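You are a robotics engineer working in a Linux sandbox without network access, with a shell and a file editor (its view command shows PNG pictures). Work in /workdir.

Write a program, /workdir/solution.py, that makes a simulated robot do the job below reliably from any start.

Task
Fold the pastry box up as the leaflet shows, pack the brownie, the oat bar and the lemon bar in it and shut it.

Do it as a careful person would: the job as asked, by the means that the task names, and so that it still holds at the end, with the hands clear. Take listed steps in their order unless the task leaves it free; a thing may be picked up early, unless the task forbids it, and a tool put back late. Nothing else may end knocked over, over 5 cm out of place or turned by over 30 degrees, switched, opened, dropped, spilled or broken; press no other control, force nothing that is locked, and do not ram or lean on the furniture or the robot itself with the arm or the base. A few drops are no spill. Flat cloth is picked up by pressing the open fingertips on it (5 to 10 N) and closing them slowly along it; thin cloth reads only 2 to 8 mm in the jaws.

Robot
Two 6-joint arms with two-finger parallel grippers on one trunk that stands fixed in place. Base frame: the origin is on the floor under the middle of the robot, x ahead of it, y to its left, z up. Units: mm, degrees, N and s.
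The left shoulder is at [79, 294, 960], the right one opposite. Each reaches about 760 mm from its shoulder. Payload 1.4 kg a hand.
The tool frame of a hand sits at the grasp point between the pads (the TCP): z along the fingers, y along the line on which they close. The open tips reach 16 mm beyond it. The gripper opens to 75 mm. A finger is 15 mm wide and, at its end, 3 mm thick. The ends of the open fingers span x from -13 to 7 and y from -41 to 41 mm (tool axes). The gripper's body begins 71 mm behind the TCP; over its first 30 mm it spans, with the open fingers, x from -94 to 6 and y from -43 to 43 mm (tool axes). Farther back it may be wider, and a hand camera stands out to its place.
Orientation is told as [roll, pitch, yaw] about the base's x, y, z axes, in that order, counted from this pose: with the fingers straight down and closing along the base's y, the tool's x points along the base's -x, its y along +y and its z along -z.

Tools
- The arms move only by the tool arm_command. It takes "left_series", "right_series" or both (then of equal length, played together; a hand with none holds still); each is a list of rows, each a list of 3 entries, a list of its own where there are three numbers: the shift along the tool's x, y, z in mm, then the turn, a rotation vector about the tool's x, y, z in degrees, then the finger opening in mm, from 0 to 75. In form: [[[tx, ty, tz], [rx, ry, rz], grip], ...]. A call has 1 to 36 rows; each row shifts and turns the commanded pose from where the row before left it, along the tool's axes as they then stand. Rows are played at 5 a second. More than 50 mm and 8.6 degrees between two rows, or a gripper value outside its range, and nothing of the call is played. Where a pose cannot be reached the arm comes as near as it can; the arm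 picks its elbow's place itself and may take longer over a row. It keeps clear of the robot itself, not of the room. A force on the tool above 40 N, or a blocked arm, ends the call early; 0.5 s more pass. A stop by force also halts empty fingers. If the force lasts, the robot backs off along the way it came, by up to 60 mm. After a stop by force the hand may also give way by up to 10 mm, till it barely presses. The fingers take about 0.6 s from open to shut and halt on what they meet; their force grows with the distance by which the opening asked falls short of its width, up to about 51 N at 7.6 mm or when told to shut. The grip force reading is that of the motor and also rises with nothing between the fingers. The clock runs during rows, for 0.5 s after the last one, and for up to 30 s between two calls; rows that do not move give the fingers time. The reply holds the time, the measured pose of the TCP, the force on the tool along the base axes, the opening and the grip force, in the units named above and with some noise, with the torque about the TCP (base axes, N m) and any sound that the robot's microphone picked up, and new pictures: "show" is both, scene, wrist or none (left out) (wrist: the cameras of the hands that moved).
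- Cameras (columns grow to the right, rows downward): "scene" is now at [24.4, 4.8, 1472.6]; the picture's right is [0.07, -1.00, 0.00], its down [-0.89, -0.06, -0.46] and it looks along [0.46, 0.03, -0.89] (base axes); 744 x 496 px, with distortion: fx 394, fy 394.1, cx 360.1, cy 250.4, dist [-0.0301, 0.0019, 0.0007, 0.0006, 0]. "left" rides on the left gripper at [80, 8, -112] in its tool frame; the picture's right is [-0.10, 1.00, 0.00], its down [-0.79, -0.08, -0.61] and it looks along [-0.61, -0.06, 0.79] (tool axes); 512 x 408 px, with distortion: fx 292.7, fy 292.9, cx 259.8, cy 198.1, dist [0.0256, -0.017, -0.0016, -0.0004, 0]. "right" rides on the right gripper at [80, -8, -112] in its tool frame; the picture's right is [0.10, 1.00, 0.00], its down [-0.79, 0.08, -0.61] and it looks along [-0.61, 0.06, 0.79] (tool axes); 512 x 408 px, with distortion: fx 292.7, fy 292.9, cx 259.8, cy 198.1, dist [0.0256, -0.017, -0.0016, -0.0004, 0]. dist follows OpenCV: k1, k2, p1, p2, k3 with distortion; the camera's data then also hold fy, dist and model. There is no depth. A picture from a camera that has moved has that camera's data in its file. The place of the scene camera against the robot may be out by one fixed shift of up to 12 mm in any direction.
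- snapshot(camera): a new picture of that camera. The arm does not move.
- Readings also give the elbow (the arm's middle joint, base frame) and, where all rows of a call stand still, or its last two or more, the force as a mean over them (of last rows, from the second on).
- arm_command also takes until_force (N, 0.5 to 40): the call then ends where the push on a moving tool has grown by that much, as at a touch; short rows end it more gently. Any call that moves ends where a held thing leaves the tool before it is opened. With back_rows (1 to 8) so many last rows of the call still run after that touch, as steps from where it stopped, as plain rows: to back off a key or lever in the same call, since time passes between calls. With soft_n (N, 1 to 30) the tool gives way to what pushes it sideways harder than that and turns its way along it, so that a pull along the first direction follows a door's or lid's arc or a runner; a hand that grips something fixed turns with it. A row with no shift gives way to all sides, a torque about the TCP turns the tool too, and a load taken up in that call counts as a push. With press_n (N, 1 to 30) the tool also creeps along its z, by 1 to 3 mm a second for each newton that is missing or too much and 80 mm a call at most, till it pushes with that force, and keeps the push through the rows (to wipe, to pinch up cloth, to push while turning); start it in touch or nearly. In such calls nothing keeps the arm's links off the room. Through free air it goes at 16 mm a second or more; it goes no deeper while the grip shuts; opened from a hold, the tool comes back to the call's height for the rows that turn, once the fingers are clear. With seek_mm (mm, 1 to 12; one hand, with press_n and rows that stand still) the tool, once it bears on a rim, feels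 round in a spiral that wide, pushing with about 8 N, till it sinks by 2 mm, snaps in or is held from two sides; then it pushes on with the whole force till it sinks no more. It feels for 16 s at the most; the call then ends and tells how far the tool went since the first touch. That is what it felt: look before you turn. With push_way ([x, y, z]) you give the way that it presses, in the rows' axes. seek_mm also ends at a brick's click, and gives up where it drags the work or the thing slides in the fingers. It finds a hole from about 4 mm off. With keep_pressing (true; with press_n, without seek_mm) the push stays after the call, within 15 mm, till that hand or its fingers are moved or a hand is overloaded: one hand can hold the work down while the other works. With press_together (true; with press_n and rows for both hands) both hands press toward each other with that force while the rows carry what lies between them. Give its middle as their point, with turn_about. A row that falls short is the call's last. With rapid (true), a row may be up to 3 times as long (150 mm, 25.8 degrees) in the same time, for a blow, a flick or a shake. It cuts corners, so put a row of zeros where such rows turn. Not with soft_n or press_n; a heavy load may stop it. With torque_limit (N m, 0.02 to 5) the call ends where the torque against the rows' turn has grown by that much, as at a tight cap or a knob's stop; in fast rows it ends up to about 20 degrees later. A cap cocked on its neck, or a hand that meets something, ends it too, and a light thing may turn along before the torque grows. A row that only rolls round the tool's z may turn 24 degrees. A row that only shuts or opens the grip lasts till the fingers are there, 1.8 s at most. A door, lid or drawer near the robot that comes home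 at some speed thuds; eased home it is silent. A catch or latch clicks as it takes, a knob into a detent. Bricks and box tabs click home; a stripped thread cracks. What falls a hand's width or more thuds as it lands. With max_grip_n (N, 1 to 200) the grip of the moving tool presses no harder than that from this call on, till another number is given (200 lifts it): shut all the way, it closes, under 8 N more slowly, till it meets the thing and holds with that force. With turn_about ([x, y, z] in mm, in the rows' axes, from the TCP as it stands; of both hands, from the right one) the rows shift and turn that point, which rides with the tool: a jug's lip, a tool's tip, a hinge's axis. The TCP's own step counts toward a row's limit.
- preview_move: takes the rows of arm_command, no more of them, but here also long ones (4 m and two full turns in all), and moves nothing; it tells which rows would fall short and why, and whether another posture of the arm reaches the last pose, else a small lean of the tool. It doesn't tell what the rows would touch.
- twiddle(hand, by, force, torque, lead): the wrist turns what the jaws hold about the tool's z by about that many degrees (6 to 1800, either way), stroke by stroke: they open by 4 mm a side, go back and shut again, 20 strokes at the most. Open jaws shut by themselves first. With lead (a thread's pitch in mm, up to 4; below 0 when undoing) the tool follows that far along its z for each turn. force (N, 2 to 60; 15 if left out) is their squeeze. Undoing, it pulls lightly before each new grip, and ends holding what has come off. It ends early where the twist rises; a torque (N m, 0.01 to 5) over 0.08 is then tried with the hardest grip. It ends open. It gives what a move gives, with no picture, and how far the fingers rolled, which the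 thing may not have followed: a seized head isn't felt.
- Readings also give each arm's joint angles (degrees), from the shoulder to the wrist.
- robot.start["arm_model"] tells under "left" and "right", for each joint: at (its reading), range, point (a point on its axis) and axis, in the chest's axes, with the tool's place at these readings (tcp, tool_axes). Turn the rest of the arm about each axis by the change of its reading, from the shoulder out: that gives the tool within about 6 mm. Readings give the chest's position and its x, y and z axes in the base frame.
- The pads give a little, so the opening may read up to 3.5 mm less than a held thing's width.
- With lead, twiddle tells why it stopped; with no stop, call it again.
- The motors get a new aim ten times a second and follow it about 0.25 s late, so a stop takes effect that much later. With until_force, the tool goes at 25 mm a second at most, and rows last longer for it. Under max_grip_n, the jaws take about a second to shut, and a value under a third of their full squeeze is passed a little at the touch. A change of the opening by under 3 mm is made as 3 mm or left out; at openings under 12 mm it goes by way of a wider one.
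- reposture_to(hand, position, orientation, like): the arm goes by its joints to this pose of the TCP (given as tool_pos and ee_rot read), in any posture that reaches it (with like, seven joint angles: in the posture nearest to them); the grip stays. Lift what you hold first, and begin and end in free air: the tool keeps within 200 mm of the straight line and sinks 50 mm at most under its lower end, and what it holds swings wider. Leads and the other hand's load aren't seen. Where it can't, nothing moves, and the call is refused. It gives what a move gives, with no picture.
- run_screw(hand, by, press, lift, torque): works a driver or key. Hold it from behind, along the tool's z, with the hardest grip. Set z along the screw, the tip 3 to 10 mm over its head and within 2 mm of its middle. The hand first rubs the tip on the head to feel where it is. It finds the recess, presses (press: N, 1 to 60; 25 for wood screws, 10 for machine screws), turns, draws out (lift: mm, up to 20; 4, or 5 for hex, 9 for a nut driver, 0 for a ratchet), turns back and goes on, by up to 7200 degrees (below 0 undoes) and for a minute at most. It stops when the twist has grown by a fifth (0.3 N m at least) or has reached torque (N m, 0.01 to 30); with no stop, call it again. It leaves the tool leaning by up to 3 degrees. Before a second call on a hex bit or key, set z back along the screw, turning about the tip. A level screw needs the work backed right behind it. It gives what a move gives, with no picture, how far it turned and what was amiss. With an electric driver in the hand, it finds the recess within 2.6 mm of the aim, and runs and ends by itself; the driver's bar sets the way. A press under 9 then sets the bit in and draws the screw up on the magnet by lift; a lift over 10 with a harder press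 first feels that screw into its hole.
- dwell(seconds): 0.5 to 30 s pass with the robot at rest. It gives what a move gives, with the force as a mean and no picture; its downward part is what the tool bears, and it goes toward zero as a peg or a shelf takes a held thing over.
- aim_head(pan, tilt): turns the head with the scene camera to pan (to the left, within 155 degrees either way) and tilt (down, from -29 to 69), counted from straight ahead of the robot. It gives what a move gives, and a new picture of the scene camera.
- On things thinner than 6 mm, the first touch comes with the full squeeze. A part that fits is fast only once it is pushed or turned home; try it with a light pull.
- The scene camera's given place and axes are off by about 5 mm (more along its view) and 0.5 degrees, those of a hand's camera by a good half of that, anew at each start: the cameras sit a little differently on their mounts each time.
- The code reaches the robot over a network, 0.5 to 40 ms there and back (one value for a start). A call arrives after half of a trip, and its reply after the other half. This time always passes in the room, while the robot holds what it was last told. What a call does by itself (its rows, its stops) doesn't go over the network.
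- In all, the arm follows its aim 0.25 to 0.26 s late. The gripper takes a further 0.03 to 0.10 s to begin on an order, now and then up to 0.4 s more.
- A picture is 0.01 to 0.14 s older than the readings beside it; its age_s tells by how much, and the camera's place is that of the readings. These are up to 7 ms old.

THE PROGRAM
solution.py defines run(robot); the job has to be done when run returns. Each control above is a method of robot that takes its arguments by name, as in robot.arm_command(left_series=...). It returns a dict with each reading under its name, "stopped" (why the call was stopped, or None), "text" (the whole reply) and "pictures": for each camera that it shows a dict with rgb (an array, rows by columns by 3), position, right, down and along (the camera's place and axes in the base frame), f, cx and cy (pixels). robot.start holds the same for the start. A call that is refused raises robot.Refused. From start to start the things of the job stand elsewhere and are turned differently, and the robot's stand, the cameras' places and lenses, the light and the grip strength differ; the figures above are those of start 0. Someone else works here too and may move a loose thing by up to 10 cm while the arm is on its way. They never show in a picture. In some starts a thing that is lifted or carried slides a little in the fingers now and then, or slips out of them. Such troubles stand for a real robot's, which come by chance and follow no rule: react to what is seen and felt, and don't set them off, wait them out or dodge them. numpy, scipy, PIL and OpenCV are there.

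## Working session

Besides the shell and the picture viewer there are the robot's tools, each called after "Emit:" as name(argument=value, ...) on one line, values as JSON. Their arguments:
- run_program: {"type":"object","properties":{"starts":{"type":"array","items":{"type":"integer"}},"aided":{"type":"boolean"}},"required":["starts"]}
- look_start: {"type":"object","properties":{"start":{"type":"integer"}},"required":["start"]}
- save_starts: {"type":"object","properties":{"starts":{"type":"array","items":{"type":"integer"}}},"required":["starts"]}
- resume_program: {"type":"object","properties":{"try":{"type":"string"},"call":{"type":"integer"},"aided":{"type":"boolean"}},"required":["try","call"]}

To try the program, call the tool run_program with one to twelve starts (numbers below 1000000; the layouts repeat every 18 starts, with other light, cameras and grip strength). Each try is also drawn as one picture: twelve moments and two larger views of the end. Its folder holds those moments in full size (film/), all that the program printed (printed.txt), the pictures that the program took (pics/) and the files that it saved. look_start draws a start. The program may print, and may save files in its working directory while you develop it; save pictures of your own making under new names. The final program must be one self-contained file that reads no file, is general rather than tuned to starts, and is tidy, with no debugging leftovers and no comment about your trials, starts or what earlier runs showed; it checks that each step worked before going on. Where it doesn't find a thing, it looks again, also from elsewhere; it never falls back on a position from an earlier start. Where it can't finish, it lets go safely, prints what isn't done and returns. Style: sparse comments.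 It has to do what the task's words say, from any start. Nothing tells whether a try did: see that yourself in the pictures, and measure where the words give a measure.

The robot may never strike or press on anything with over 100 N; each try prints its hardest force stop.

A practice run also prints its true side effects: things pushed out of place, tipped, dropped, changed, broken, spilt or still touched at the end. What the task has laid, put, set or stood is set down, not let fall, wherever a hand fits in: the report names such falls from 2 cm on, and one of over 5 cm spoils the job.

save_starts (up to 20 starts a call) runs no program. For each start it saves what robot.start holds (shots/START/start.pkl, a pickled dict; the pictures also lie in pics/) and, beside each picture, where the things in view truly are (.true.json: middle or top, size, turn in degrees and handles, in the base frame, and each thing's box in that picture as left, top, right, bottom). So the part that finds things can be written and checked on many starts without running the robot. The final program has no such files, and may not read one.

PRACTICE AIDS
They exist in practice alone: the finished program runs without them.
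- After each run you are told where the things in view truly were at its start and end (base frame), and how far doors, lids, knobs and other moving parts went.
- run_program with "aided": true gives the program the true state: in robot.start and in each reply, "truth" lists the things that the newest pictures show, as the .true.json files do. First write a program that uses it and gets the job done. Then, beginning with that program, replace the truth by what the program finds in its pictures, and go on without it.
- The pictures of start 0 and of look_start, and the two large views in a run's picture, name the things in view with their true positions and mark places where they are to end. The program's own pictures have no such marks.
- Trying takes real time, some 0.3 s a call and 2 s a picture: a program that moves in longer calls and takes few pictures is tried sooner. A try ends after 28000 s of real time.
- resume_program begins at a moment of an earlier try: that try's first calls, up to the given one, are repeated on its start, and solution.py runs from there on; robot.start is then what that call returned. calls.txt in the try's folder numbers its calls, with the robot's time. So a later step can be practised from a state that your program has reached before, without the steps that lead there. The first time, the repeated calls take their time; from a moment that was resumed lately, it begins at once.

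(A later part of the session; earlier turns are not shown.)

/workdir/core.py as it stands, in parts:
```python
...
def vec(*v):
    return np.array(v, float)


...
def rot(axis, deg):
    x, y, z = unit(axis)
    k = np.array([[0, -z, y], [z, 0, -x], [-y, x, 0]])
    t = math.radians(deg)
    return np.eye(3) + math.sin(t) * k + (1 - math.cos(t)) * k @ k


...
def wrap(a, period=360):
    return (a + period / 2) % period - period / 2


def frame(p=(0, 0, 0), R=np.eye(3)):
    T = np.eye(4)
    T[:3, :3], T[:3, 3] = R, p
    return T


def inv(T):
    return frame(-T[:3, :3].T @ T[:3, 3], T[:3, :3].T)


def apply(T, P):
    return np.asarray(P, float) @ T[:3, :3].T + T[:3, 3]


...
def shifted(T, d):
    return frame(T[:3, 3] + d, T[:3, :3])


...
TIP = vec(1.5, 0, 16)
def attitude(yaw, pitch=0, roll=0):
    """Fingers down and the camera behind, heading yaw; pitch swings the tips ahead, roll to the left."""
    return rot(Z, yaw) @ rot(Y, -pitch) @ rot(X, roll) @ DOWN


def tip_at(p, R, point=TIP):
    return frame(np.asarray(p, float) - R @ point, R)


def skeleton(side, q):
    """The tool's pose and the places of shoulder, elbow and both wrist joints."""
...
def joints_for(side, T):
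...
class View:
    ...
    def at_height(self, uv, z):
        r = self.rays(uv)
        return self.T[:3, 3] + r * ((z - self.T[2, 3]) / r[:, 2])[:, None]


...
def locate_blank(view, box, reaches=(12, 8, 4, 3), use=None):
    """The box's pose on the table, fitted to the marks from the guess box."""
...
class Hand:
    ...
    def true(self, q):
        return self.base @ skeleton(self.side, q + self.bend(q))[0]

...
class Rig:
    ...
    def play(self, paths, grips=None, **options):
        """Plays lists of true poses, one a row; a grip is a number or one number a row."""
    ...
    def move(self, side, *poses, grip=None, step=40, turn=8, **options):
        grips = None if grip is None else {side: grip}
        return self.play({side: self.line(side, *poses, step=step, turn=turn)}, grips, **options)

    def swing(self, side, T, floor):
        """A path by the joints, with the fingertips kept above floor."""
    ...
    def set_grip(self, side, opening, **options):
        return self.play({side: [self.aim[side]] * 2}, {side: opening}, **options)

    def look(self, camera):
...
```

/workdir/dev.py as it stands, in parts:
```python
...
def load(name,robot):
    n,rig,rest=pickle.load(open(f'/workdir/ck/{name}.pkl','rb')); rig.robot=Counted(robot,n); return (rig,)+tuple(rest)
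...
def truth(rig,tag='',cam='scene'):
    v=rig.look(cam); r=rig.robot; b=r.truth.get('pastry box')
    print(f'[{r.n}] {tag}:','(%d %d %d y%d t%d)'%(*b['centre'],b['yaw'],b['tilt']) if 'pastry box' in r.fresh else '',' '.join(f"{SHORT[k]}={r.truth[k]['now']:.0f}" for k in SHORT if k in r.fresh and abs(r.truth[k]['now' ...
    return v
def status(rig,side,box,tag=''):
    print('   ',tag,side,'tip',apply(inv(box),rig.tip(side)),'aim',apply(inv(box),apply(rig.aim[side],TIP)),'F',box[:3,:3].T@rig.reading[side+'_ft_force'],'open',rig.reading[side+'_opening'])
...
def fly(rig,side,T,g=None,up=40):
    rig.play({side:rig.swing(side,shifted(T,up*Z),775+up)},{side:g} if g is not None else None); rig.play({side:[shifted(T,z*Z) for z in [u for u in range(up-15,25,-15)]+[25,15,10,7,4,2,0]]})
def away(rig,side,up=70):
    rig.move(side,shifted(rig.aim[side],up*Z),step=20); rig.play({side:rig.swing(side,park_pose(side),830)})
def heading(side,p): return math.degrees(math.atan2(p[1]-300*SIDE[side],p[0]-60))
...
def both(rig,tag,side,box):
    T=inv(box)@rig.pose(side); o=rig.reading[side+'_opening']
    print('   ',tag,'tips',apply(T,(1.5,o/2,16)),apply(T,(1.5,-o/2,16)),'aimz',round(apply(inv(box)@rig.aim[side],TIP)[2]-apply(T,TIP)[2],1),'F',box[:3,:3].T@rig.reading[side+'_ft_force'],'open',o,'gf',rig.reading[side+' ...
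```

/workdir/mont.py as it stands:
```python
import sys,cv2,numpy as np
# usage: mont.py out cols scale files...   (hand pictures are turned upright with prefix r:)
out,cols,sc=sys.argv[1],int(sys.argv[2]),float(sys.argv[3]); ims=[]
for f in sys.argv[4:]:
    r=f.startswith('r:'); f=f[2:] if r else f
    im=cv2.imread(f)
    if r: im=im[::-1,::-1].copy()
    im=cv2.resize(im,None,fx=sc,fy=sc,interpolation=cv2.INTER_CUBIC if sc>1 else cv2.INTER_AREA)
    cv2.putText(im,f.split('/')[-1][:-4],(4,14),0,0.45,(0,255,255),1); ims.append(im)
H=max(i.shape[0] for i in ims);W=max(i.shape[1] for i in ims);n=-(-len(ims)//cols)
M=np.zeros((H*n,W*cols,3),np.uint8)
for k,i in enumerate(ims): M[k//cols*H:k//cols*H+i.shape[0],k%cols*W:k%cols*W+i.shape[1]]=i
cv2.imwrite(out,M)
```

View /workdir/v/a.png

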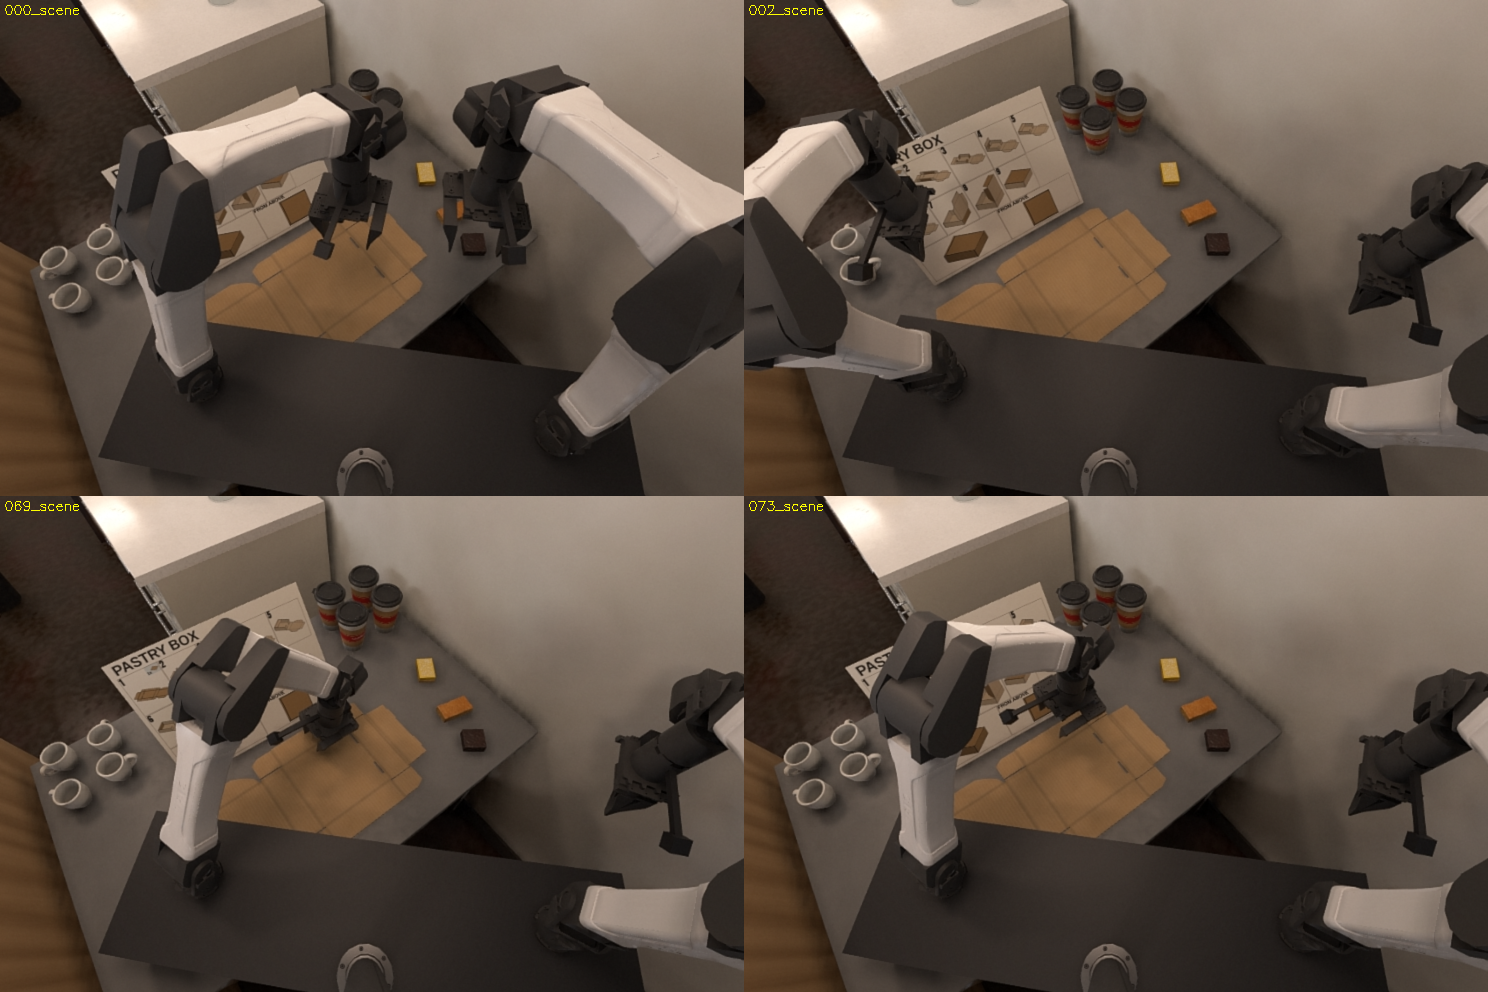

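View /workdir/runs/019_start17/film.png

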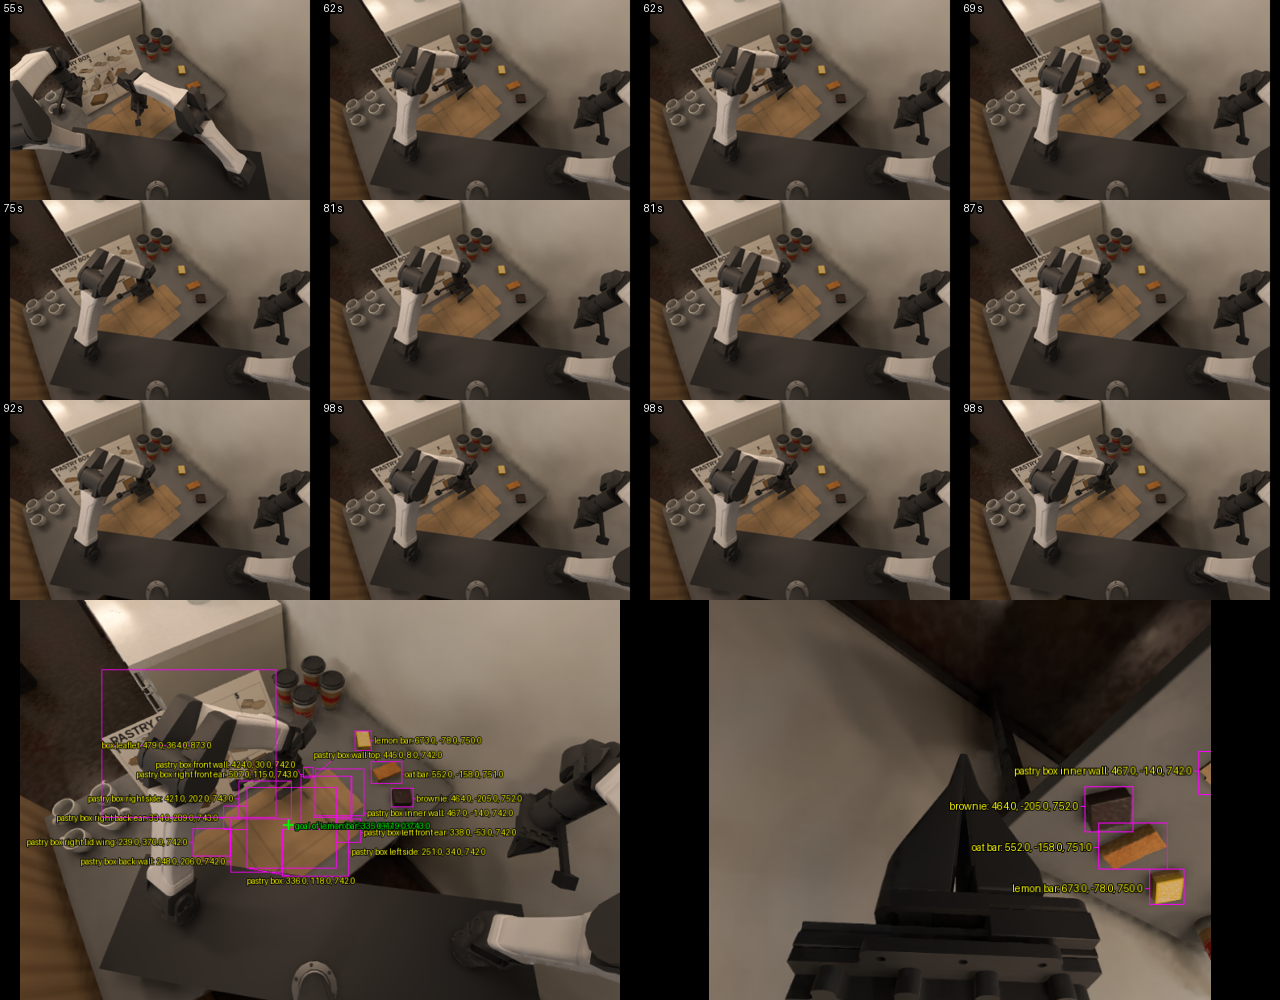

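```bash
cd /workdir
cat >> dev.py <<'EOF'
def pinch_lift(rig,box,side,h,u,reach,yaw,angles,G=13,P=8,name=None):
    a=np.cross(u,Z)
    def pose(inner,outer,press=0):
        d=outer-inner; R=rot(a,math.degrees(math.atan2(d[2],d@u)))@attitude(yaw)
        return box@tip_at((inner+outer)/2-press*Z,R)
    def edge(th): return h+rot(a,th)@(u*reach-Z*1.2)
    i0=h-u*(72-reach)+Z*1.5; o0=edge(0)+u*3
    fly(rig,side,pose(i0,o0,-2),75)
    rig.play({side:[pose(i0,o0,p) for p in list(range(0,P,2))+[P,P,P]]}); both(rig,'down',side,box)
    i1=i0+3*u
    rig.play({side:[pose(i1,edge(0),P)]*8},{side:40},max_grip_n=G); both(rig,'shut',side,box)
    last=0
    for th in angles:
        rig.play({side:[pose(i1,edge(t),P) for t in np.linspace(last,th,2+int(abs(th-last)/2))[1:]]})
        print(th,'open',rig.reading[side+'_opening'],'gf',rig.reading[side+'_gripper_force'],'tq',round(a@box[:3,:3].T@rig.reading[side+'_ft_torque'],2),end=' '); truth(rig,'',side); last=th
        if rig.reading[side+'_gripper_force']<1: break
EOF
cat > solution.py <<'EOF'
import sys; sys.path.insert(0,'/workdir')
from dev import *
def run(robot):
    rig,box=load('cal_340_110',robot)
    side='right'
    pinch_lift(rig,box,side,vec(-115,-93.5,1.5),-Y,60,0,(10,20,30,40,50,60),G=10,P=7)
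    rig.set_grip(side,75); rig.move(side,rig.aim[side]@frame((0,0,-30)),step=10); rig.move(side,shifted(rig.aim[side],60*Z),step=10)
    truth(rig,'end',side); away(rig,side); truth(rig,'end')
EOF
```

```text
(no output)
```

Emit:
resume_program(try="014_start17", call=40, aided=true)

```text
start 17: the program ran to its end; ended at 79 s after 13 calls; force stops 0; side effects: none; picture: runs/020_start17/film.png
truly, at the start (base frame, mm): pastry box middle [335.0, 117.0, 741.0], turned 45.0 degrees; brownie middle [464.0, -205.0, 752.0], turned 97.0 degrees; pastry box inside top [334.0, 118.0, 743.0], turned 45.0 degrees; oat bar middle [552.0, -158.0, 751.0], turned 122.0 degrees; lemon bar middle [673.0, -78.0, 750.0], turned -169.0 degrees; pastry box left side middle [250.0, 33.0, 741.0], turned to 0.0 degrees (shut 90.0, open 0.0); pastry box front wall middle [422.0, 28.0, 741.0], turned to -0.0 degrees (shut 90.0, open 0.0); pastry box left front ear middle [336.0, -54.0, 741.0], turned to -0.0 degrees (shut 90.0, open 0.0); pastry box wall top middle [444.0, 6.0, 741.0], turned to -0.0 degrees (shut 90.0, open 0.0); pastry box back wall middle [247.0, 205.0, 741.0], turned to -0.0 degrees (shut 90.0, open 0.0); pastry box right side middle [420.0, 200.0, 741.0], turned to 0.0 degrees (shut 90.0, open 0.0); pastry box left back ear middle [164.0, 120.0, 741.0], turned to 0.0 degrees (shut 90.0, open 0.0); pastry box inner wall middle [465.0, -15.0, 741.0], turned to -0.0 degrees (shut 90.0, open 0.0); pastry box right front ear middle [506.0, 113.0, 741.0], turned to -0.0 degrees (shut 90.0, open 0.0); pastry box right back ear middle [333.0, 287.0, 741.0], turned to 0.0 degrees (shut 90.0, open 0.0); pastry box lid middle [164.0, 290.0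, 741.0], turned to 0.0 degrees (shut 90.0, open 0.0)
truly, at the end (base frame, mm): pastry box middle [335.0, 116.0, 742.0], turned 45.0 degrees; brownie middle [464.0, -205.0, 752.0], turned 97.0 degrees; pastry box inside top [334.0, 117.0, 743.0], turned 45.0 degrees; oat bar middle [552.0, -158.0, 751.0], turned 122.0 degrees; lemon bar middle [673.0, -78.0, 750.0], turned -169.0 degrees; pastry box right lid wing middle [239.0, 368.0, 741.0], turned to 0.0 degrees (shut 90.0, open 0.0); pastry box lid middle [164.0, 289.0, 741.0], turned to 0.0 degrees (shut 90.0, open 0.0); pastry box right back ear middle [334.0, 286.0, 742.0], turned to 0.0 degrees (shut 90.0, open 0.0); box leaflet middle [479.0, 364.0, 873.0], turned -48.0 degrees; pastry box back wall middle [248.0, 204.0, 742.0], turned to -0.0 degrees (shut 90.0, open 0.0); espresso cup middle [272.0, 619.0, 768.0], turned -45.0 degrees; pastry box right side middle [420.0, 199.0, 742.0], turned to -0.0 degrees (shut 90.0, open 0.0); pastry box left back ear middle [164.0, 119.0, 742.0], turned to 0.0 degrees (shut 90.0, open 0.0); espresso cup middle [346.0, 693.0, 768.0], turned 25.0 degrees; pastry box left front ear middle [337.0, -55.0, 742.0], turned to 0.2 degrees (shut 90.0, open 0.0); pastry box left side middle [250.0, 32.0, 742.0], turned to -0.0 degrees (shut 90.0, open 0.0)
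truly, parts that move: pastry box left side turns from 90 (shut) to 0 (open) degrees: 0 at the start, 0 to 0 on the way, -0 at the end; pastry box front wall turns from 90 (shut) to 0 (open) degrees: -0 at the start, -0 to -0 on the way, 0 at the end; pastry box left front ear turns from 90 (shut) to 0 (open) degrees: -0 at the start, -0 to 0.2 on the way, 0.2 at the end; pastry box wall top turns from 90 (shut) to 0 (open) degrees: -0 at the start, -0 to -0 on the way, -0 at the end; pastry box back wall turns from 90 (shut) to 0 (open) degrees: -0 at the start, -0 to -0 on the way, -0 at the end; pastry box right side turns from 90 (shut) to 0 (open) degrees: 0 at the start, 0 to 0 on the way, -0 at the end; pastry box left back ear turns from 90 (shut) to 0 (open) degrees: 0 at the start, 0 to 0 on the way, 0 at the end; pastry box inner wall turns from 90 (shut) to 0 (open) degrees: -0 at the start, -0 to -0 on the way, -0 at the end
    down tips [-115.9  -82.3    2.4] [-116.1 -157.1   -0.3] aimz -6.4 F [ 2.7 -0.3 14.3] open 74.9 gf 0.0
    shut tips [-116.   -85.9    2.4] [-116.1 -154.3   -0.3] aimz -6.4 F [-0.1 -0.6 13.3] open 68.5 gf 7.0
10 open 54.4 gf 0.0 tq -0.38 [46] : (335 116 742 y45 t0) 
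[50] end: (335 116 742 y45 t0) 
[53] end: (335 116 742 y45 t0)
```

```bash
cd /workdir && python3 - <<'EOF'
s=open('dev.py').read()
s=s[:s.index('def pinch_lift')]
s+='''def refind(rig,box,side,p,yaw=None,pitch=0):
    p=apply(box,p); T=tip_at(p,attitude(heading(side,p) if yaw is None else yaw,pitch))
    rig.play({side:rig.swing(side,T,p[2])+[T]}); b,c=locate_blank(rig.look(side),box,(20,10,5,3))
    d=inv(box)@b; print('   refind',d[:2,3],round(math.degrees(math.atan2(d[1,0],d[0,0])),1),c); return b
def ang(rig,side,name):
    rig.look(side); return rig.robot.truth[name]['now']
def pinch_lift(rig,box,side,h,u,reach,yaw,angles,G=13,P=8,name=None,rate=2,pitch=0,pt=TIP):
    a=np.cross(u,Z)
    def pose(inner,outer,press=0):
        d=outer-inner; R=rot(a,math.degrees(math.atan2(d[2],d@u)))@attitude(yaw,pitch)
        return box@tip_at((inner+outer)/2-press*Z,R,pt)
    def edge(th): return h+rot(a,th)@(u*reach-Z*1.2)
    i0=h-u*(72-reach)+Z*1.5; o0=edge(0)+u*3
    fly(rig,side,pose(i0,o0,-2),75)
    rig.play({side:[pose(i0,o0,p) for p in list(range(0,P,2))+[P,P,P]]})
    i1=i0+3*u
    rig.play({side:[pose(i1,edge(0),P)]*8},{side:40},max_grip_n=G); both(rig,'G%d P%d'%(G,P),side,box)
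    last=0; out=[]
    for th in angles:
        rig.play({side:[pose(i1,edge(t),P) for t in np.linspace(last,th,1+math.ceil(abs(th-last)/rate))[1:]]})
        out.append('%g:%.1f(%.0f)'%(th,ang(rig,side,name),rig.reading[side+'_gripper_force'])); last=th
        if rig.reading[side+'_gripper_force']<1: break
    rig.set_grip(side,75); rig.move(side,rig.aim[side]@frame((0,0,-30)),step=10); rig.move(side,shifted(rig.aim[side],40*Z),step=20)
    print(' '.join(out),'end',ang(rig,side,name))
'''
open('dev.py','w').write(s)
EOF
cat > solution.py <<'EOF'
import sys; sys.path.insert(0,'/workdir')
from dev import *
def run(robot):
    rig,box=load('cal_340_110',robot)
    side='right'
    for G,P,rate,pitch in ((10,7,0.5,0),(20,12,0.5,0),(10,7,0.5,25),(10,7,0.5,-20)):
        box=refind(rig,box,side,(-60,-90,70))
        pinch_lift(rig,box,side,vec(-115,-93.5,1.5),-Y,60,0,(2,4,6,8,11,14,17,20,25,30,40,50,60),G=G,P=P,rate=rate,name='left front ear',pitch=pitch,pt=TIP if pitch==0 else toe if pitch>0 else vec(-4,0,16))
EOF
```

```text
(no output)
```

Emit:
resume_program(try="014_start17", call=40, aided=true)

```text
start 17: the program ran to its end; ended at 177 s after 94 calls; force stops 1, the hardest at 51 N; side effects: none; picture: runs/021_start17/film.png
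truly, at the start (base frame, mm): pastry box middle [335.0, 117.0, 741.0], turned 45.0 degrees; brownie middle [464.0, -205.0, 752.0], turned 97.0 degrees; pastry box inside top [334.0, 118.0, 743.0], turned 45.0 degrees; oat bar middle [552.0, -158.0, 751.0], turned 122.0 degrees; lemon bar middle [673.0, -78.0, 750.0], turned -169.0 degrees; pastry box left side middle [250.0, 33.0, 741.0], turned to 0.0 degrees (shut 90.0, open 0.0); pastry box front wall middle [422.0, 28.0, 741.0], turned to -0.0 degrees (shut 90.0, open 0.0); pastry box left front ear middle [336.0, -54.0, 741.0], turned to -0.0 degrees (shut 90.0, open 0.0); pastry box wall top middle [444.0, 6.0, 741.0], turned to -0.0 degrees (shut 90.0, open 0.0); pastry box back wall middle [247.0, 205.0, 741.0], turned to -0.0 degrees (shut 90.0, open 0.0); pastry box right side middle [420.0, 200.0, 741.0], turned to 0.0 degrees (shut 90.0, open 0.0); pastry box left back ear middle [164.0, 120.0, 741.0], turned to 0.0 degrees (shut 90.0, open 0.0); pastry box inner wall middle [465.0, -15.0, 741.0], turned to -0.0 degrees (shut 90.0, open 0.0); pastry box right front ear middle [506.0, 113.0, 741.0], turned to -0.0 degrees (shut 90.0, open 0.0); pastry box right back ear middle [333.0, 287.0, 741.0], turned to 0.0 degrees (shut 90.0, open 0.0); pastry box lid middle [164.0, 290.0, 741.0], turned to 0.0 degrees (shut 90.0, open 0.0)
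truly, at the end (base frame, mm): pastry box middle [321.0, 127.0, 742.0], turned 45.0 degrees; brownie middle [464.0, -205.0, 752.0], turned 97.0 degrees; pastry box inside top [320.0, 128.0, 743.0], turned 45.0 degrees; lemon bar middle [673.0, -78.0, 750.0], turned -169.0 degrees; pastry box left front ear middle [320.0, -41.0, 758.0], turned to 33.4 degrees (shut 90.0, open 0.0); pastry box front wall middle [409.0, 39.0, 742.0], turned to 0.0 degrees (shut 90.0, open 0.0); pastry box wall top middle [431.0, 17.0, 742.0], turned to -0.0 degrees (shut 90.0, open 0.0); pastry box inner wall middle [452.0, -5.0, 742.0], turned to -0.0 degrees (shut 90.0, open 0.0); pastry box left side middle [237.0, 43.0, 742.0], turned to -0.0 degrees (shut 90.0, open 0.0); pastry box right lid wing middle [224.0, 378.0, 741.0], turned to 0.0 degrees (shut 90.0, open 0.0); pastry box right back ear middle [319.0, 298.0, 742.0], turned to 0.0 degrees (shut 90.0, open 0.0); pastry box right front ear middle [492.0, 124.0, 742.0], turned to 0.0 degrees (shut 90.0, open 0.0); pastry box lid middle [149.0, 299.0, 742.0], turned to 0.0 degrees (shut 90.0, open 0.0); box leaflet middle [479.0, 364.0, 873.0], turned -48.0 degrees; pastry box right side middle [405.0, 211.0, 742.0], turned to 0.0 degrees (shut 90.0, open 0.0); pastry box back wall middle [233.0, 215.0, 742.0], turned to -0.0 degrees (shut 90.0, open 0.0)
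truly, parts that move: pastry box left side turns from 90 (shut) to 0 (open) degrees: 0 at the start, -0.1 to 0 on the way, -0 at the end; pastry box front wall turns from 90 (shut) to 0 (open) degrees: -0 at the start, -0 to -0 on the way, 0 at the end; pastry box left front ear turns from 90 (shut) to 0 (open) degrees: -0 at the start, -0 to 62.5 on the way, 33.4 at the end; pastry box wall top turns from 90 (shut) to 0 (open) degrees: -0 at the start, -0 to -0 on the way, -0 at the end; pastry box back wall turns from 90 (shut) to 0 (open) degrees: -0 at the start, -0 to -0 on the way, -0 at the end; pastry box right side turns from 90 (shut) to 0 (open) degrees: 0 at the start, 0 to 0 on the way, 0 at the end; pastry box left back ear turns from 90 (shut) to 0 (open) degrees: 0 at the start, 0 to 0 on the way, 0 at the end; pastry box inner wall turns from 90 (shut) to 0 (open) degrees: -0 at the start, -0 to -0 on the way, -0 at the end
   refind [-0.7 -0.3] -0.0 261
    G10 P7 tips [-116.2  -86.6    2.4] [-116.4 -153.1   -0.2] aimz -6.5 F [ 2.6 -1.2 13.1] open 66.6 gf 7.5
2:1.5(7) 4:3.1(7) 6:5.5(6) 8:7.4(6) 11:9.7(20) 14:12.3(11) 17:15.1(11) 20:17.5(10) 25:22.3(8) 30:27.1(6) 40:36.0(7) 50:8.3(0) end 8.6
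   refind [ 1.4 14.2] -1.4 252
    G20 P12 tips [-117.4  -94.     1.8] [-117.2 -152.6   -0.5] aimz -11.0 F [ 3.8 -4.  21.1] open 58.6 gf 19.0
2:10.8(20) 4:12.7(18) 6:14.4(18) 8:16.7(19) 11:19.4(18) 14:22.1(17) 17:26.0(20) 20:28.4(19) 25:33.0(19) 30:38.2(19) 40:49.5(18) 50:59.5(16) 60:62.5(14) end 33.2
   refind [-3.7  1.5] 2.0 227
  [114] stopped stopped in row 4 (right hand): the force on the tool passed its limit at 51 N (the readings are from after the stop); the commanded pose is now the measured one
    G10 P7 tips [-108.8  -91.2    3.9] [-108.6 -142.6    1.7] aimz -5.8 F [-8.4 -1.4 23.8] open 51.5 gf 5.3
2:47.4(0) end 33.4
   refind [2.3 2.6] 0.4 260
    G10 P7 tips [-127.4  -93.2    6.8] [-127.3 -137.6    4.4] aimz -9.1 F [7.6 1.  8.4] open 44.5 gf 1.8
2:48.3(0) end 33.4
```

```bash
cd /workdir
python3 - <<'EOF'
s=open('dev.py').read()
s=s.replace("rig.play({side:[pose(i1,edge(0),P)]*8},{side:40},max_grip_n=G); both(rig,'G%d P%d'%(G,P),side,box)",
"rig.play({side:[pose(i1,edge(0),P)]*6},{side:40},max_grip_n=max(G,16)); rig.play({side:[pose(i1,edge(0),P)]*2},{side:40},max_grip_n=G); both(rig,'G%d P%d'%(G,P),side,box)")
s=s.replace("rig.set_grip(side,75); rig.move(side,rig.aim[side]@frame((0,0,-30))","""if back and rig.reading[side+'_gripper_force']>=1:
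        rig.play({side:[pose(i1,edge(t),P) for t in np.arange(last,back,-1.0)]})
    rig.set_grip(side,75); rig.move(side,rig.aim[side]@frame((0,0,-30))""").replace("pitch=0,pt=TIP):","pitch=0,pt=TIP,back=0):")
open('dev.py','w').write(s)
EOF
cat > solution.py <<'EOF'
import sys; sys.path.insert(0,'/workdir')
from dev import *
def run(robot):
    rig,box=load('cal_340_110',robot)
    side='left'; A=(5,10,15,20,25,30,35,40,45)
    for G,P,rate,A,back in ((9,8,0.5,A,0),(14,9,0.5,A,0),(12,9,1,(8,),4),(14,9,0.5,A,0)):
        box=refind(rig,box,side,(60,0,70))
        pinch_lift(rig,box,side,vec(91.3,0,1.5),X,55.3,-90,A,G=G,P=P,rate=rate,name='right side',back=back)
EOF
```

```text
(no output)
```

Emit:
resume_program(try="014_start17", call=40, aided=true)

```text
start 17: the program ran to its end; ended at 145 s after 69 calls; force stops 0; side effects: none; picture: runs/022_start17/film.png
truly, at the start (base frame, mm): pastry box middle [335.0, 117.0, 741.0], turned 45.0 degrees; brownie middle [464.0, -205.0, 752.0], turned 97.0 degrees; pastry box inside top [334.0, 118.0, 743.0], turned 45.0 degrees; oat bar middle [552.0, -158.0, 751.0], turned 122.0 degrees; lemon bar middle [673.0, -78.0, 750.0], turned -169.0 degrees; pastry box left side middle [250.0, 33.0, 741.0], turned to 0.0 degrees (shut 90.0, open 0.0); pastry box front wall middle [422.0, 28.0, 741.0], turned to -0.0 degrees (shut 90.0, open 0.0); pastry box left front ear middle [336.0, -54.0, 741.0], turned to -0.0 degrees (shut 90.0, open 0.0); pastry box wall top middle [444.0, 6.0, 741.0], turned to -0.0 degrees (shut 90.0, open 0.0); pastry box back wall middle [247.0, 205.0, 741.0], turned to -0.0 degrees (shut 90.0, open 0.0); pastry box right side middle [420.0, 200.0, 741.0],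 turned to 0.0 degrees (shut 90.0, open 0.0); pastry box left back ear middle [164.0, 120.0, 741.0], turned to 0.0 degrees (shut 90.0, open 0.0); pastry box inner wall middle [465.0, -15.0, 741.0], turned to -0.0 degrees (shut 90.0, open 0.0); pastry box right front ear middle [506.0, 113.0, 741.0], turned to -0.0 degrees (shut 90.0, open 0.0); pastry box right back ear middle [333.0, 287.0, 741.0], turned to 0.0 degrees (shut 90.0, open 0.0); pastry box lid middle [164.0, 290.0, 741.0], turned to 0.0 degrees (shut 90.0, open 0.0)
truly, at the end (base frame, mm): pastry box middle [339.0, 121.0, 742.0], turned 45.0 degrees; brownie middle [464.0, -205.0, 752.0], turned 97.0 degrees; pastry box inside top [337.0, 122.0, 743.0], turned 45.0 degrees; oat bar middle [552.0, -158.0, 751.0], turned 122.0 degrees; lemon bar middle [673.0, -78.0, 750.0], turned -169.0 degrees; pastry box right side middle [423.0, 205.0, 743.0], turned to 2.3 degrees (shut 90.0, open 0.0); pastry box right front ear middle [509.0, 119.0, 743.0], turned to 0.0 degrees (shut 90.0, open 0.0); pastry box right back ear middle [335.0, 292.0, 743.0], turned to 0.0 degrees (shut 90.0, open 0.0); pastry box front wall middle [427.0, 33.0, 742.0], turned to 0.1 degrees (shut 90.0, open 0.0); box leaflet middle [479.0, 364.0, 873.0], turned -48.0 degrees; pastry box back wall middle [250.0, 208.0, 742.0], turned to 0.0 degrees (shut 90.0, open 0.0); pastry box wall top middle [449.0, 12.0, 742.0], turned to -0.0 degrees (shut 90.0, open 0.0); pastry box inner wall middle [470.0, -10.0, 742.0], turned to -0.0 degrees (shut 90.0, open 0.0); pastry box left side middle [255.0, 36.0, 742.0], turned to 0.0 degrees (shut 90.0, open 0.0); pastry box right lid wing middle [240.0, 372.0, 742.0], turned to 0.0 degrees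 (shut 90.0, open 0.0); pastry box left front ear middle [342.0, -50.0, 742.0], turned to 0.1 degrees (shut 90.0, open 0.0)
truly, parts that move: pastry box left side turns from 90 (shut) to 0 (open) degrees: 0 at the start, 0 to 0 on the way, 0 at the end; pastry box front wall turns from 90 (shut) to 0 (open) degrees: -0 at the start, -0 to 0.1 on the way, 0.1 at the end; pastry box left front ear turns from 90 (shut) to 0 (open) degrees: -0 at the start, -0 to 0.1 on the way, 0.1 at the end; pastry box wall top turns from 90 (shut) to 0 (open) degrees: -0 at the start, -0 to -0 on the way, -0 at the end; pastry box back wall turns from 90 (shut) to 0 (open) degrees: -0 at the start, -0 to -0 on the way, 0 at the end; pastry box right side turns from 90 (shut) to 0 (open) degrees: 0 at the start, 0 to 15.2 on the way, 2.3 at the end; pastry box left back ear turns from 90 (shut) to 0 (open) degrees: 0 at the start, 0 to 0 on the way, 0 at the end; pastry box inner wall turns from 90 (shut) to 0 (open) degrees: -0 at the start, -0 to -0 on the way, -0 at the end
   refind [ 0.4 -0.4] -0.0 207
    G9 P8 tips [144.4  -0.6  -0.4] [80.7 -0.3  2.1] aimz -7.2 F [ 2.1 -2.5 14.7] open 63.7 gf 8.1
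5:4.7(7) 10:9.4(6) 15:0.0(0) end 0.0
   refind [ 0.9 -0.2] 0.3 240
    G14 P9 tips [145.6  -0.7  -0.5] [76.9 -0.4  2.2] aimz -8.2 F [ 2.  -3.3 16. ] open 68.8 gf 13.7
5:4.0(13) 10:9.1(12) 15:14.2(10) 20:0.1(0) end 0.1
   refind [3.4 0.2] 0.3 239
    G12 P9 tips [146.2  -0.5  -0.7] [81.  -0.4  2. ] aimz -8.0 F [ 0.4 -0.7 15.4] open 65.3 gf 14.5
8:7.4(13) end 1.0
   refind [-0.3 -0.9] -0.3 229
    G14 P9 tips [146.9  -1.4  -1. ] [80.4 -1.3  2. ] aimz -7.9 F [ 2.2 -3.  15.3] open 66.6 gf 12.8
5:5.4(12) 10:10.6(11) 15:15.2(9) 20:2.3(0) end 2.3
```

```bash
cd /workdir && cat >> dev.py <<'EOF'
def hold(rig,box,side,p,pitch=25,press=6,dyaw=0):
    p=apply(box,vec(p[0],p[1],3)); T=tip_at(p,attitude(heading(side,p)+dyaw,pitch),toe)
    fly(rig,side,shifted(T,2*Z),0); rig.play({side:[shifted(T,-d*Z) for d in list(np.arange(0,press,2))+[press]*2]})
    print('   hold',side,rig.reading[side+'_ft_force'],apply(inv(box)@rig.pose(side),toe))
EOF
cat > solution.py <<'EOF'
import sys; sys.path.insert(0,'/workdir')
from dev import *
def run(robot):
    rig,box=load('cal_340_110',robot)
    hold(rig,box,'right',(55,-65),30,8)
    side='left'; u=X; h=vec(91.3,45,1.5); a=np.cross(u,Z); name='right side'
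    beta=22
    def pose(th,D,dz=0,beta=beta):
        return box@tip_at(h+rot(a,th)@(u*(57-D))+Z*(dz-1.0),rot(a,-beta)@attitude(-90))
    fly(rig,side,pose(0,-6),0)
    rig.play({side:[pose(0,D,-1) for D in (-3,0,3,6,9,12,15,18,20,20)]}); status(rig,side,box,'pushed')
    def lift(th,D): # aim = contact point + interference along the panel
        return box@tip_at(h+rot(a,th)@(u*57)-D*(rot(a,th*0.5)@u)-Z,rot(a,-beta)@attitude(-90))
    last=0
    for th in (4,8,12,16,20,25,30,40,50):
        rig.play({side:[lift(t,20) for t in np.arange(last+1,th+.1,1)]}); last=th
        A=ang(rig,side,name); status(rig,side,box,'%d:%.1f'%(th,A))
        if A<th-12: break
    rig.move(side,lift(last,-15),step=5)
    rig.move(side,shifted(rig.aim[side],60*Z),step=10); print(ang(rig,side,name))
EOF
```

```text
(no output)
```

Emit:
resume_program(try="014_start17", call=40, aided=true)

```text
start 17: the program ran to its end; ended at 81 s after 17 calls; force stops 0; side effects: none; picture: runs/023_start17/film.png
truly, at the start (base frame, mm): pastry box middle [335.0, 117.0, 741.0], turned 45.0 degrees; brownie middle [464.0, -205.0, 752.0], turned 97.0 degrees; pastry box inside top [334.0, 118.0, 743.0], turned 45.0 degrees; oat bar middle [552.0, -158.0, 751.0], turned 122.0 degrees; lemon bar middle [673.0, -78.0, 750.0], turned -169.0 degrees; pastry box left side middle [250.0, 33.0, 741.0], turned to 0.0 degrees (shut 90.0, open 0.0); pastry box front wall middle [422.0, 28.0, 741.0], turned to -0.0 degrees (shut 90.0, open 0.0); pastry box left front ear middle [336.0, -54.0, 741.0], turned to -0.0 degrees (shut 90.0, open 0.0); pastry box wall top middle [444.0, 6.0, 741.0], turned to -0.0 degrees (shut 90.0, open 0.0); pastry box back wall middle [247.0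, 205.0, 741.0], turned to -0.0 degrees (shut 90.0, open 0.0); pastry box right side middle [420.0, 200.0, 741.0], turned to 0.0 degrees (shut 90.0, open 0.0); pastry box left back ear middle [164.0, 120.0, 741.0], turned to 0.0 degrees (shut 90.0, open 0.0); pastry box inner wall middle [465.0, -15.0, 741.0], turned to -0.0 degrees (shut 90.0, open 0.0); pastry box right front ear middle [506.0, 113.0, 741.0], turned to -0.0 degrees (shut 90.0, open 0.0); pastry box right back ear middle [333.0, 287.0, 741.0], turned to 0.0 degrees (shut 90.0, open 0.0); pastry box lid middle [164.0, 290.0, 741.0], turned to 0.0 degrees (shut 90.0, open 0.0)
truly, at the end (base frame, mm): pastry box middle [335.0, 117.0, 742.0], turned 45.0 degrees; brownie middle [464.0, -205.0, 752.0], turned 97.0 degrees; pastry box inside top [334.0, 118.0, 743.0], turned 45.0 degrees; lemon bar middle [673.0, -78.0, 750.0], turned -169.0 degrees; pastry box front wall middle [423.0, 29.0, 742.0], turned to 0.0 degrees (shut 90.0, open 0.0); pastry box right front ear middle [506.0, 114.0, 742.0], turned to 0.0 degrees (shut 90.0, open 0.0); pastry box right side middle [420.0, 201.0, 742.0], turned to 0.0 degrees (shut 90.0, open 0.0); pastry box wall top middle [444.0, 7.0, 742.0], turned to -0.0 degrees (shut 90.0, open 0.0); pastry box right back ear middle [334.0, 288.0, 742.0], turned to 0.0 degrees (shut 90.0, open 0.0); pastry box inner wall middle [466.0, -15.0, 742.0], turned to -0.0 degrees (shut 90.0, open 0.0); box leaflet middle [507.0, 383.0, 873.0], turned -42.0 degrees; pastry box left front ear middle [337.0, -54.0, 742.0], turned to 0.0 degrees (shut 90.0, open 0.0); pastry box left side middle [250.0, 33.0, 742.0], turned to 0.0 degrees (shut 90.0, open 0.0); pastry box back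 wall middle [248.0, 205.0, 741.0], turned to -0.0 degrees (shut 90.0, open 0.0); pastry box right lid wing middle [239.0, 369.0, 742.0], turned to 0.0 degrees (shut 90.0, open 0.0); pastry box left back ear middle [164.0, 120.0, 742.0], turned to 0.0 degrees (shut 90.0, open 0.0)
truly, parts that move: pastry box left side turns from 90 (shut) to 0 (open) degrees: 0 at the start, 0 to 0 on the way, 0 at the end; pastry box front wall turns from 90 (shut) to 0 (open) degrees: -0 at the start, -0 to -0 on the way, 0 at the end; pastry box left front ear turns from 90 (shut) to 0 (open) degrees: -0 at the start, -0 to -0 on the way, 0 at the end; pastry box wall top turns from 90 (shut) to 0 (open) degrees: -0 at the start, -0 to -0 on the way, -0 at the end; pastry box back wall turns from 90 (shut) to 0 (open) degrees: -0 at the start, -0 to -0 on the way, -0 at the end; pastry box right side turns from 90 (shut) to 0 (open) degrees: 0 at the start, 0 to 0 on the way, 0 at the end; pastry box left back ear turns from 90 (shut) to 0 (open) degrees: 0 at the start, 0 to 0 on the way, 0 at the end; pastry box inner wall turns from 90 (shut) to 0 (open) degrees: -0 at the start, -0 to -0 on the way, -0 at the end
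   hold right [-1.2, -1.6, 12.5] [ 54.3 -65.    1.8]
  [44] stopped stopped in row 10 (left hand): the arm was blocked; the commanded pose is now the measured one
  [45] stopped stopped in row 2 (left hand): the arm was blocked (forearm on something outside); the commanded pose is now the measured one
  [46] stopped stopped in row 2 (left hand): the arm was blocked; the commanded pose is now the measured one
    pushed left tip [158.4  48.6  48.2] aim [158.4  48.6  48.2] F [-0.3 -1.5  1.2] open 0.0
  [47] stopped stopped in row 3 (left hand): the arm was blocked; the commanded pose is now the measured one
    4:0.0 left tip [148.3  46.3  33. ] aim [148.3  46.3  33. ] F [-1.1  1.7  0.2] open 0.0
    8:0.0 left tip [128.9  45.6   6.2] aim [127.8  45.    7. ] F [ 1.6 -0.9 -0.9] open 0.0
    12:0.0 left tip [127.8  45.9   9. ] aim [127.2  45.   10.3] F [-0.1 -0.3  0.2] open 0.0
    16:0.0 left tip [127.5  45.7  12. ] aim [126.3  45.   13.4] F [ 0.3 -0.1 -1.3] open 0.0
0.0
```

```bash
cd /workdir && ls runs/023_start17/film runs/023_start17/pics; python3 mont.py v/a.png 2 1 runs/023_start17/film/0[357]* runs/023_start17/film/11*
```

```text
runs/023_start17/film:
00_55s.png
01_55s.png
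02_64s.png
03_64s.png
04_71s.png
05_71s.png
06_76s.png
07_76s.png
08_81s.png
09_81s.png
10_81s.png
11_81s.png

runs/023_start17/pics:
060_left.json
060_left.png
062_left.json
062_left.png
065_left.json
065_left.png
067_left.json
067_left.png
071_left.json
071_left.png
```

View /workdir/v/a.png

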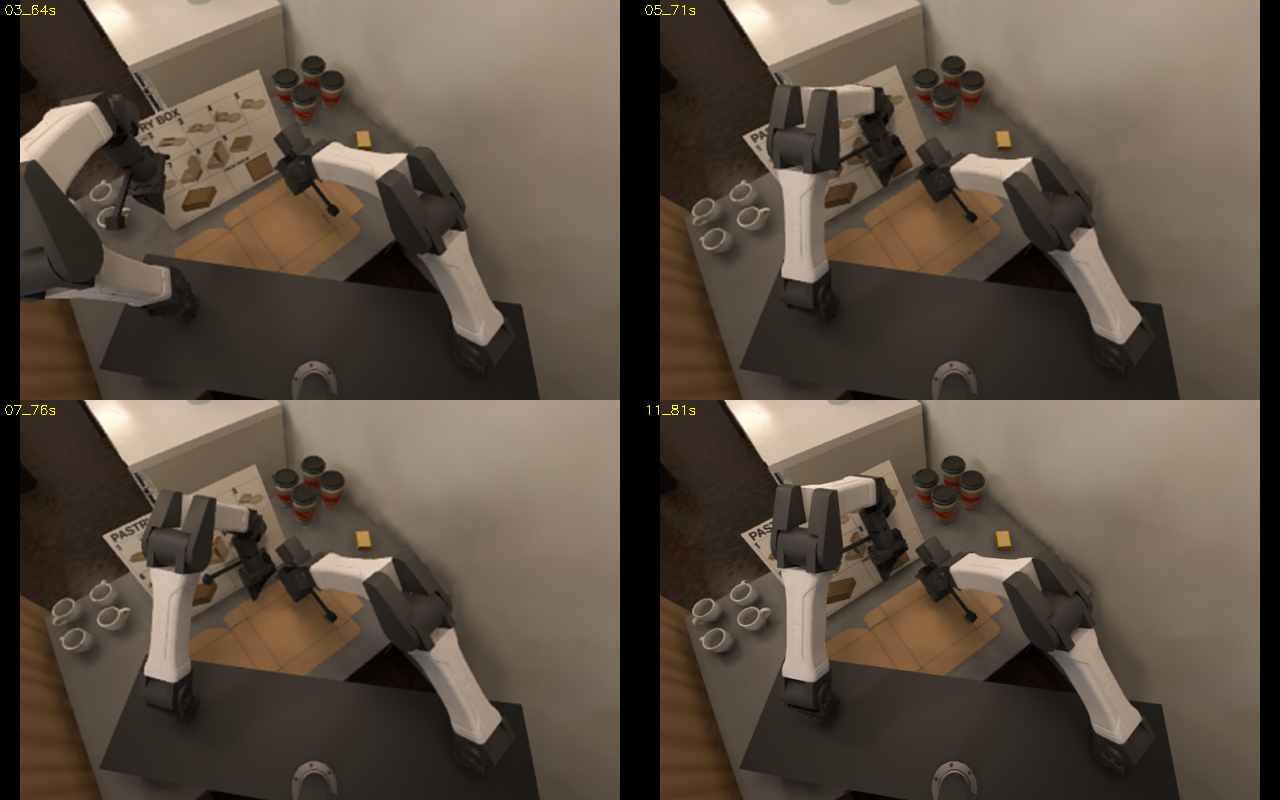

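```bash
cd /workdir && python3 - <<'EOF'
import sys; sys.path.insert(0,'/workdir')
from dev import *
import json,glob
for s in range(18):
    st=pickle.load(open(f'shots/{s}/start.pkl','rb')); 
    T={}
    for f in glob.glob(f'shots/{s}/pics/*.true.json'):
        j=json.load(open(f)); 
        for t in (j if isinstance(j,list) else j.get('things',j.get('truth',[]))): T.setdefault(t['name'],[]); T[t['name']].append(t)
    b=T['pastry box'][0]; B=frame((*b['centre'][:2],740),rot(Z,b['yaw']))
    def loc(n): 
        t=T.get(n); 
        return '%s(%4d,%4d,%4d)'%(n[:3],*apply(inv(B),t[0]['centre'])[:2],wrap(t[0]['yaw']-b['yaw'],180)) if t else n[:3]+' ?'+' '*14
    print(s,b['centre'][:2],b['yaw'],loc('box leaflet'),T['box leaflet'][0]['size'] if 'box leaflet' in T else '',loc('brownie'),loc('oat bar'),loc('lemon bar'))
log,truth,lens=pickle.load(open('runs/013_start17/cal.pkl','rb')); v=log[0][1]
im=cv2.resize(v.rgb[60:310,80:380,::-1],None,fx=4,fy=4,interpolation=cv2.INTER_CUBIC); cv2.imwrite('v/a.png',im)
B=frame((335,117,740),rot(Z,44.6))
for z in (960,990,1005,1020):
    p=v.at_height([(102,172),(297,88)],z); print(z,apply(inv(B),p),np.linalg.norm(p[0]-p[1]))
p=v.at_height([(194,283),(338,205)],745); print(apply(inv(B),p),np.linalg.norm(p[0]-p[1]))
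EOF
```

```text
0 [336.0, 138.0] 28.0 box ?                bro( 160,-327, -63) oat(  24,-300,  50) lem( 216,-160,  35)
1 [335.0, 121.0] -16.0 box( 309,  46, -81) [420.0, 193.0, 265.0] bro( 290,-265,  44) oat( 274,-394,  16) lem( 165,-190,  51)
2 [286.0, 210.0] 75.0 box( 377, -51,  71) [420.0, 193.0, 265.0] bro(-160,-329,  50) oat(-200,-178, -45) lem(  25,-302, -58)
3 [392.0, 137.0] 23.0 box ?                bro( 124,-200, -21) oat( 226,-127, -89) lem(  60,-300, -12)
4 [351.0, 167.0] 32.0 box ?                bro(  -5,-322,  59) oat( 124,-241,  63) lem( 240,-269,  35)
5 [338.0, 203.0] 52.0 box ?                bro(-162,-354,  -1) oat(-155,-250, -42) lem(  74,-307,  31)
6 [329.0, 299.0] 58.0 box( 264,  -2,  79) [420.0, 193.0, 265.0] bro( -17,-326, -64) oat(-119,-369,  87) lem(-205,-268,  51)
7 [448.0, -140.0] -19.0 box ?                bro( 157,-248, -10) oat( -52,-315, -52) lem( 285,-200, -58)
8 [299.0, 165.0] 45.0 box( 316,  48, -87) [420.0, 193.0, 265.0] bro( -96,-416, -47) oat( -18,-305,  56) lem( 152,-214,  82)
9 [325.0, 56.0] 44.0 box ?                bro(  35,-294,  88) oat( 145,-205,  62) lem( 275,-227,  15)
10 [316.0, 97.0] 54.0 box( 374,  38,  87) [420.0, 193.0, 265.0] bro(-140,-242,   0) oat( -87,-379, -55) lem( 129,-313, -28)
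11 [326.0, 161.0] 47.0 box ?                bro( -12,-326,  43) oat(  91,-351,  66) lem( 260,-289,  25)
12 [380.0, 215.0] 58.0 box ?                bro(-197,-378,  29) oat(-109,-280,  22) lem( -15,-398,  69)
13 [329.0, 127.0] 69.0 box ?                bro(  10,-406,  16) oat(-105,-260, -43) lem(-137,-354,  45)
14 [349.0, 164.0] 70.0 box ?                bro(-220,-159,  13) oat(-145,-400, -77) lem( -27,-295, -62)
15 [379.0, -87.0] 9.0 box ?                bro( 182,-295, -46) oat(  85,-279,  64) lem( 127,-441, -26)
16 [409.0, 101.0] 18.0 box ?                bro( 244, -33,  73) oat(  53,-313,  70) lem( 200,-241, -43)
17 [335.0, 117.0] 45.0 box ?                bro(-136,-318,  52) oat( -41,-347,  77) lem( 101,-376, -34)
960 [[ 376.8  279.4  220. ]
 [ 355.  -165.9  220. ]] 445.7817604818246
990 [[ 337.5  271.3  250. ]
 [ 316.9 -147.9  250. ]] 419.75324196400686
1005 [[ 317.9  267.3  265. ]
 [ 297.9 -139.   265. ]] 406.73898270509807
1020 [[ 298.2  263.2  280. ]
 [ 278.9 -130.   280. ]] 393.72472344618916
[[ 180.5  265.3    5. ]
 [ 159.  -129.6    5. ]] 395.51679086419705
```

```bash
cd /workdir && python3 - <<'EOF'
import sys; sys.path.insert(0,'/workdir')
from dev import *
B=frame((335,117,740),rot(Z,44.6))
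a=np.cross(X,Z)
T=B@tip_at((158,48,48),rot(a,-22)@attitude(-90))
q=joints_for('left',T); print(q)
for p in skeleton('left',q)[1]: print(p,apply(inv(B),p))
EOF
python3 mont.py v/a.png 2 1 r:runs/023_start17/pics/060_left.png r:runs/023_start17/pics/071_left.png; tail -20 runs/023_start17/calls.txt | cut -c1-200
```

```text
[  2.9  50.3  76.9  68.   74.  -44.6]
[ 80. 299. 960.] [-53.8 308.6 220. ]
[ 282.7  288.6 1128.8] [ 83.2 158.9 388.8]
[ 513.8  276.7 1028.4] [239.4 -11.9 288.4]
[494.4 277.7 957. ] [226.3   2.5 217. ]
38 55.4 s arm_command
39 55.4 s snapshot
40 60.1 s arm_command
41 64.3 s arm_command
42 66.3 s arm_command
43 68.0 s arm_command
44 70.7 s arm_command
45 71.6 s arm_command
46 72.5 s arm_command
47 73.4 s arm_command
48 73.4 s snapshot
49 74.8 s arm_command
50 74.8 s snapshot
51 76.1 s arm_command
52 76.2 s snapshot
53 77.5 s arm_command
54 77.5 s snapshot
55 79.4 s arm_command
56 81.2 s arm_command
57 81.2 s snapshot
```

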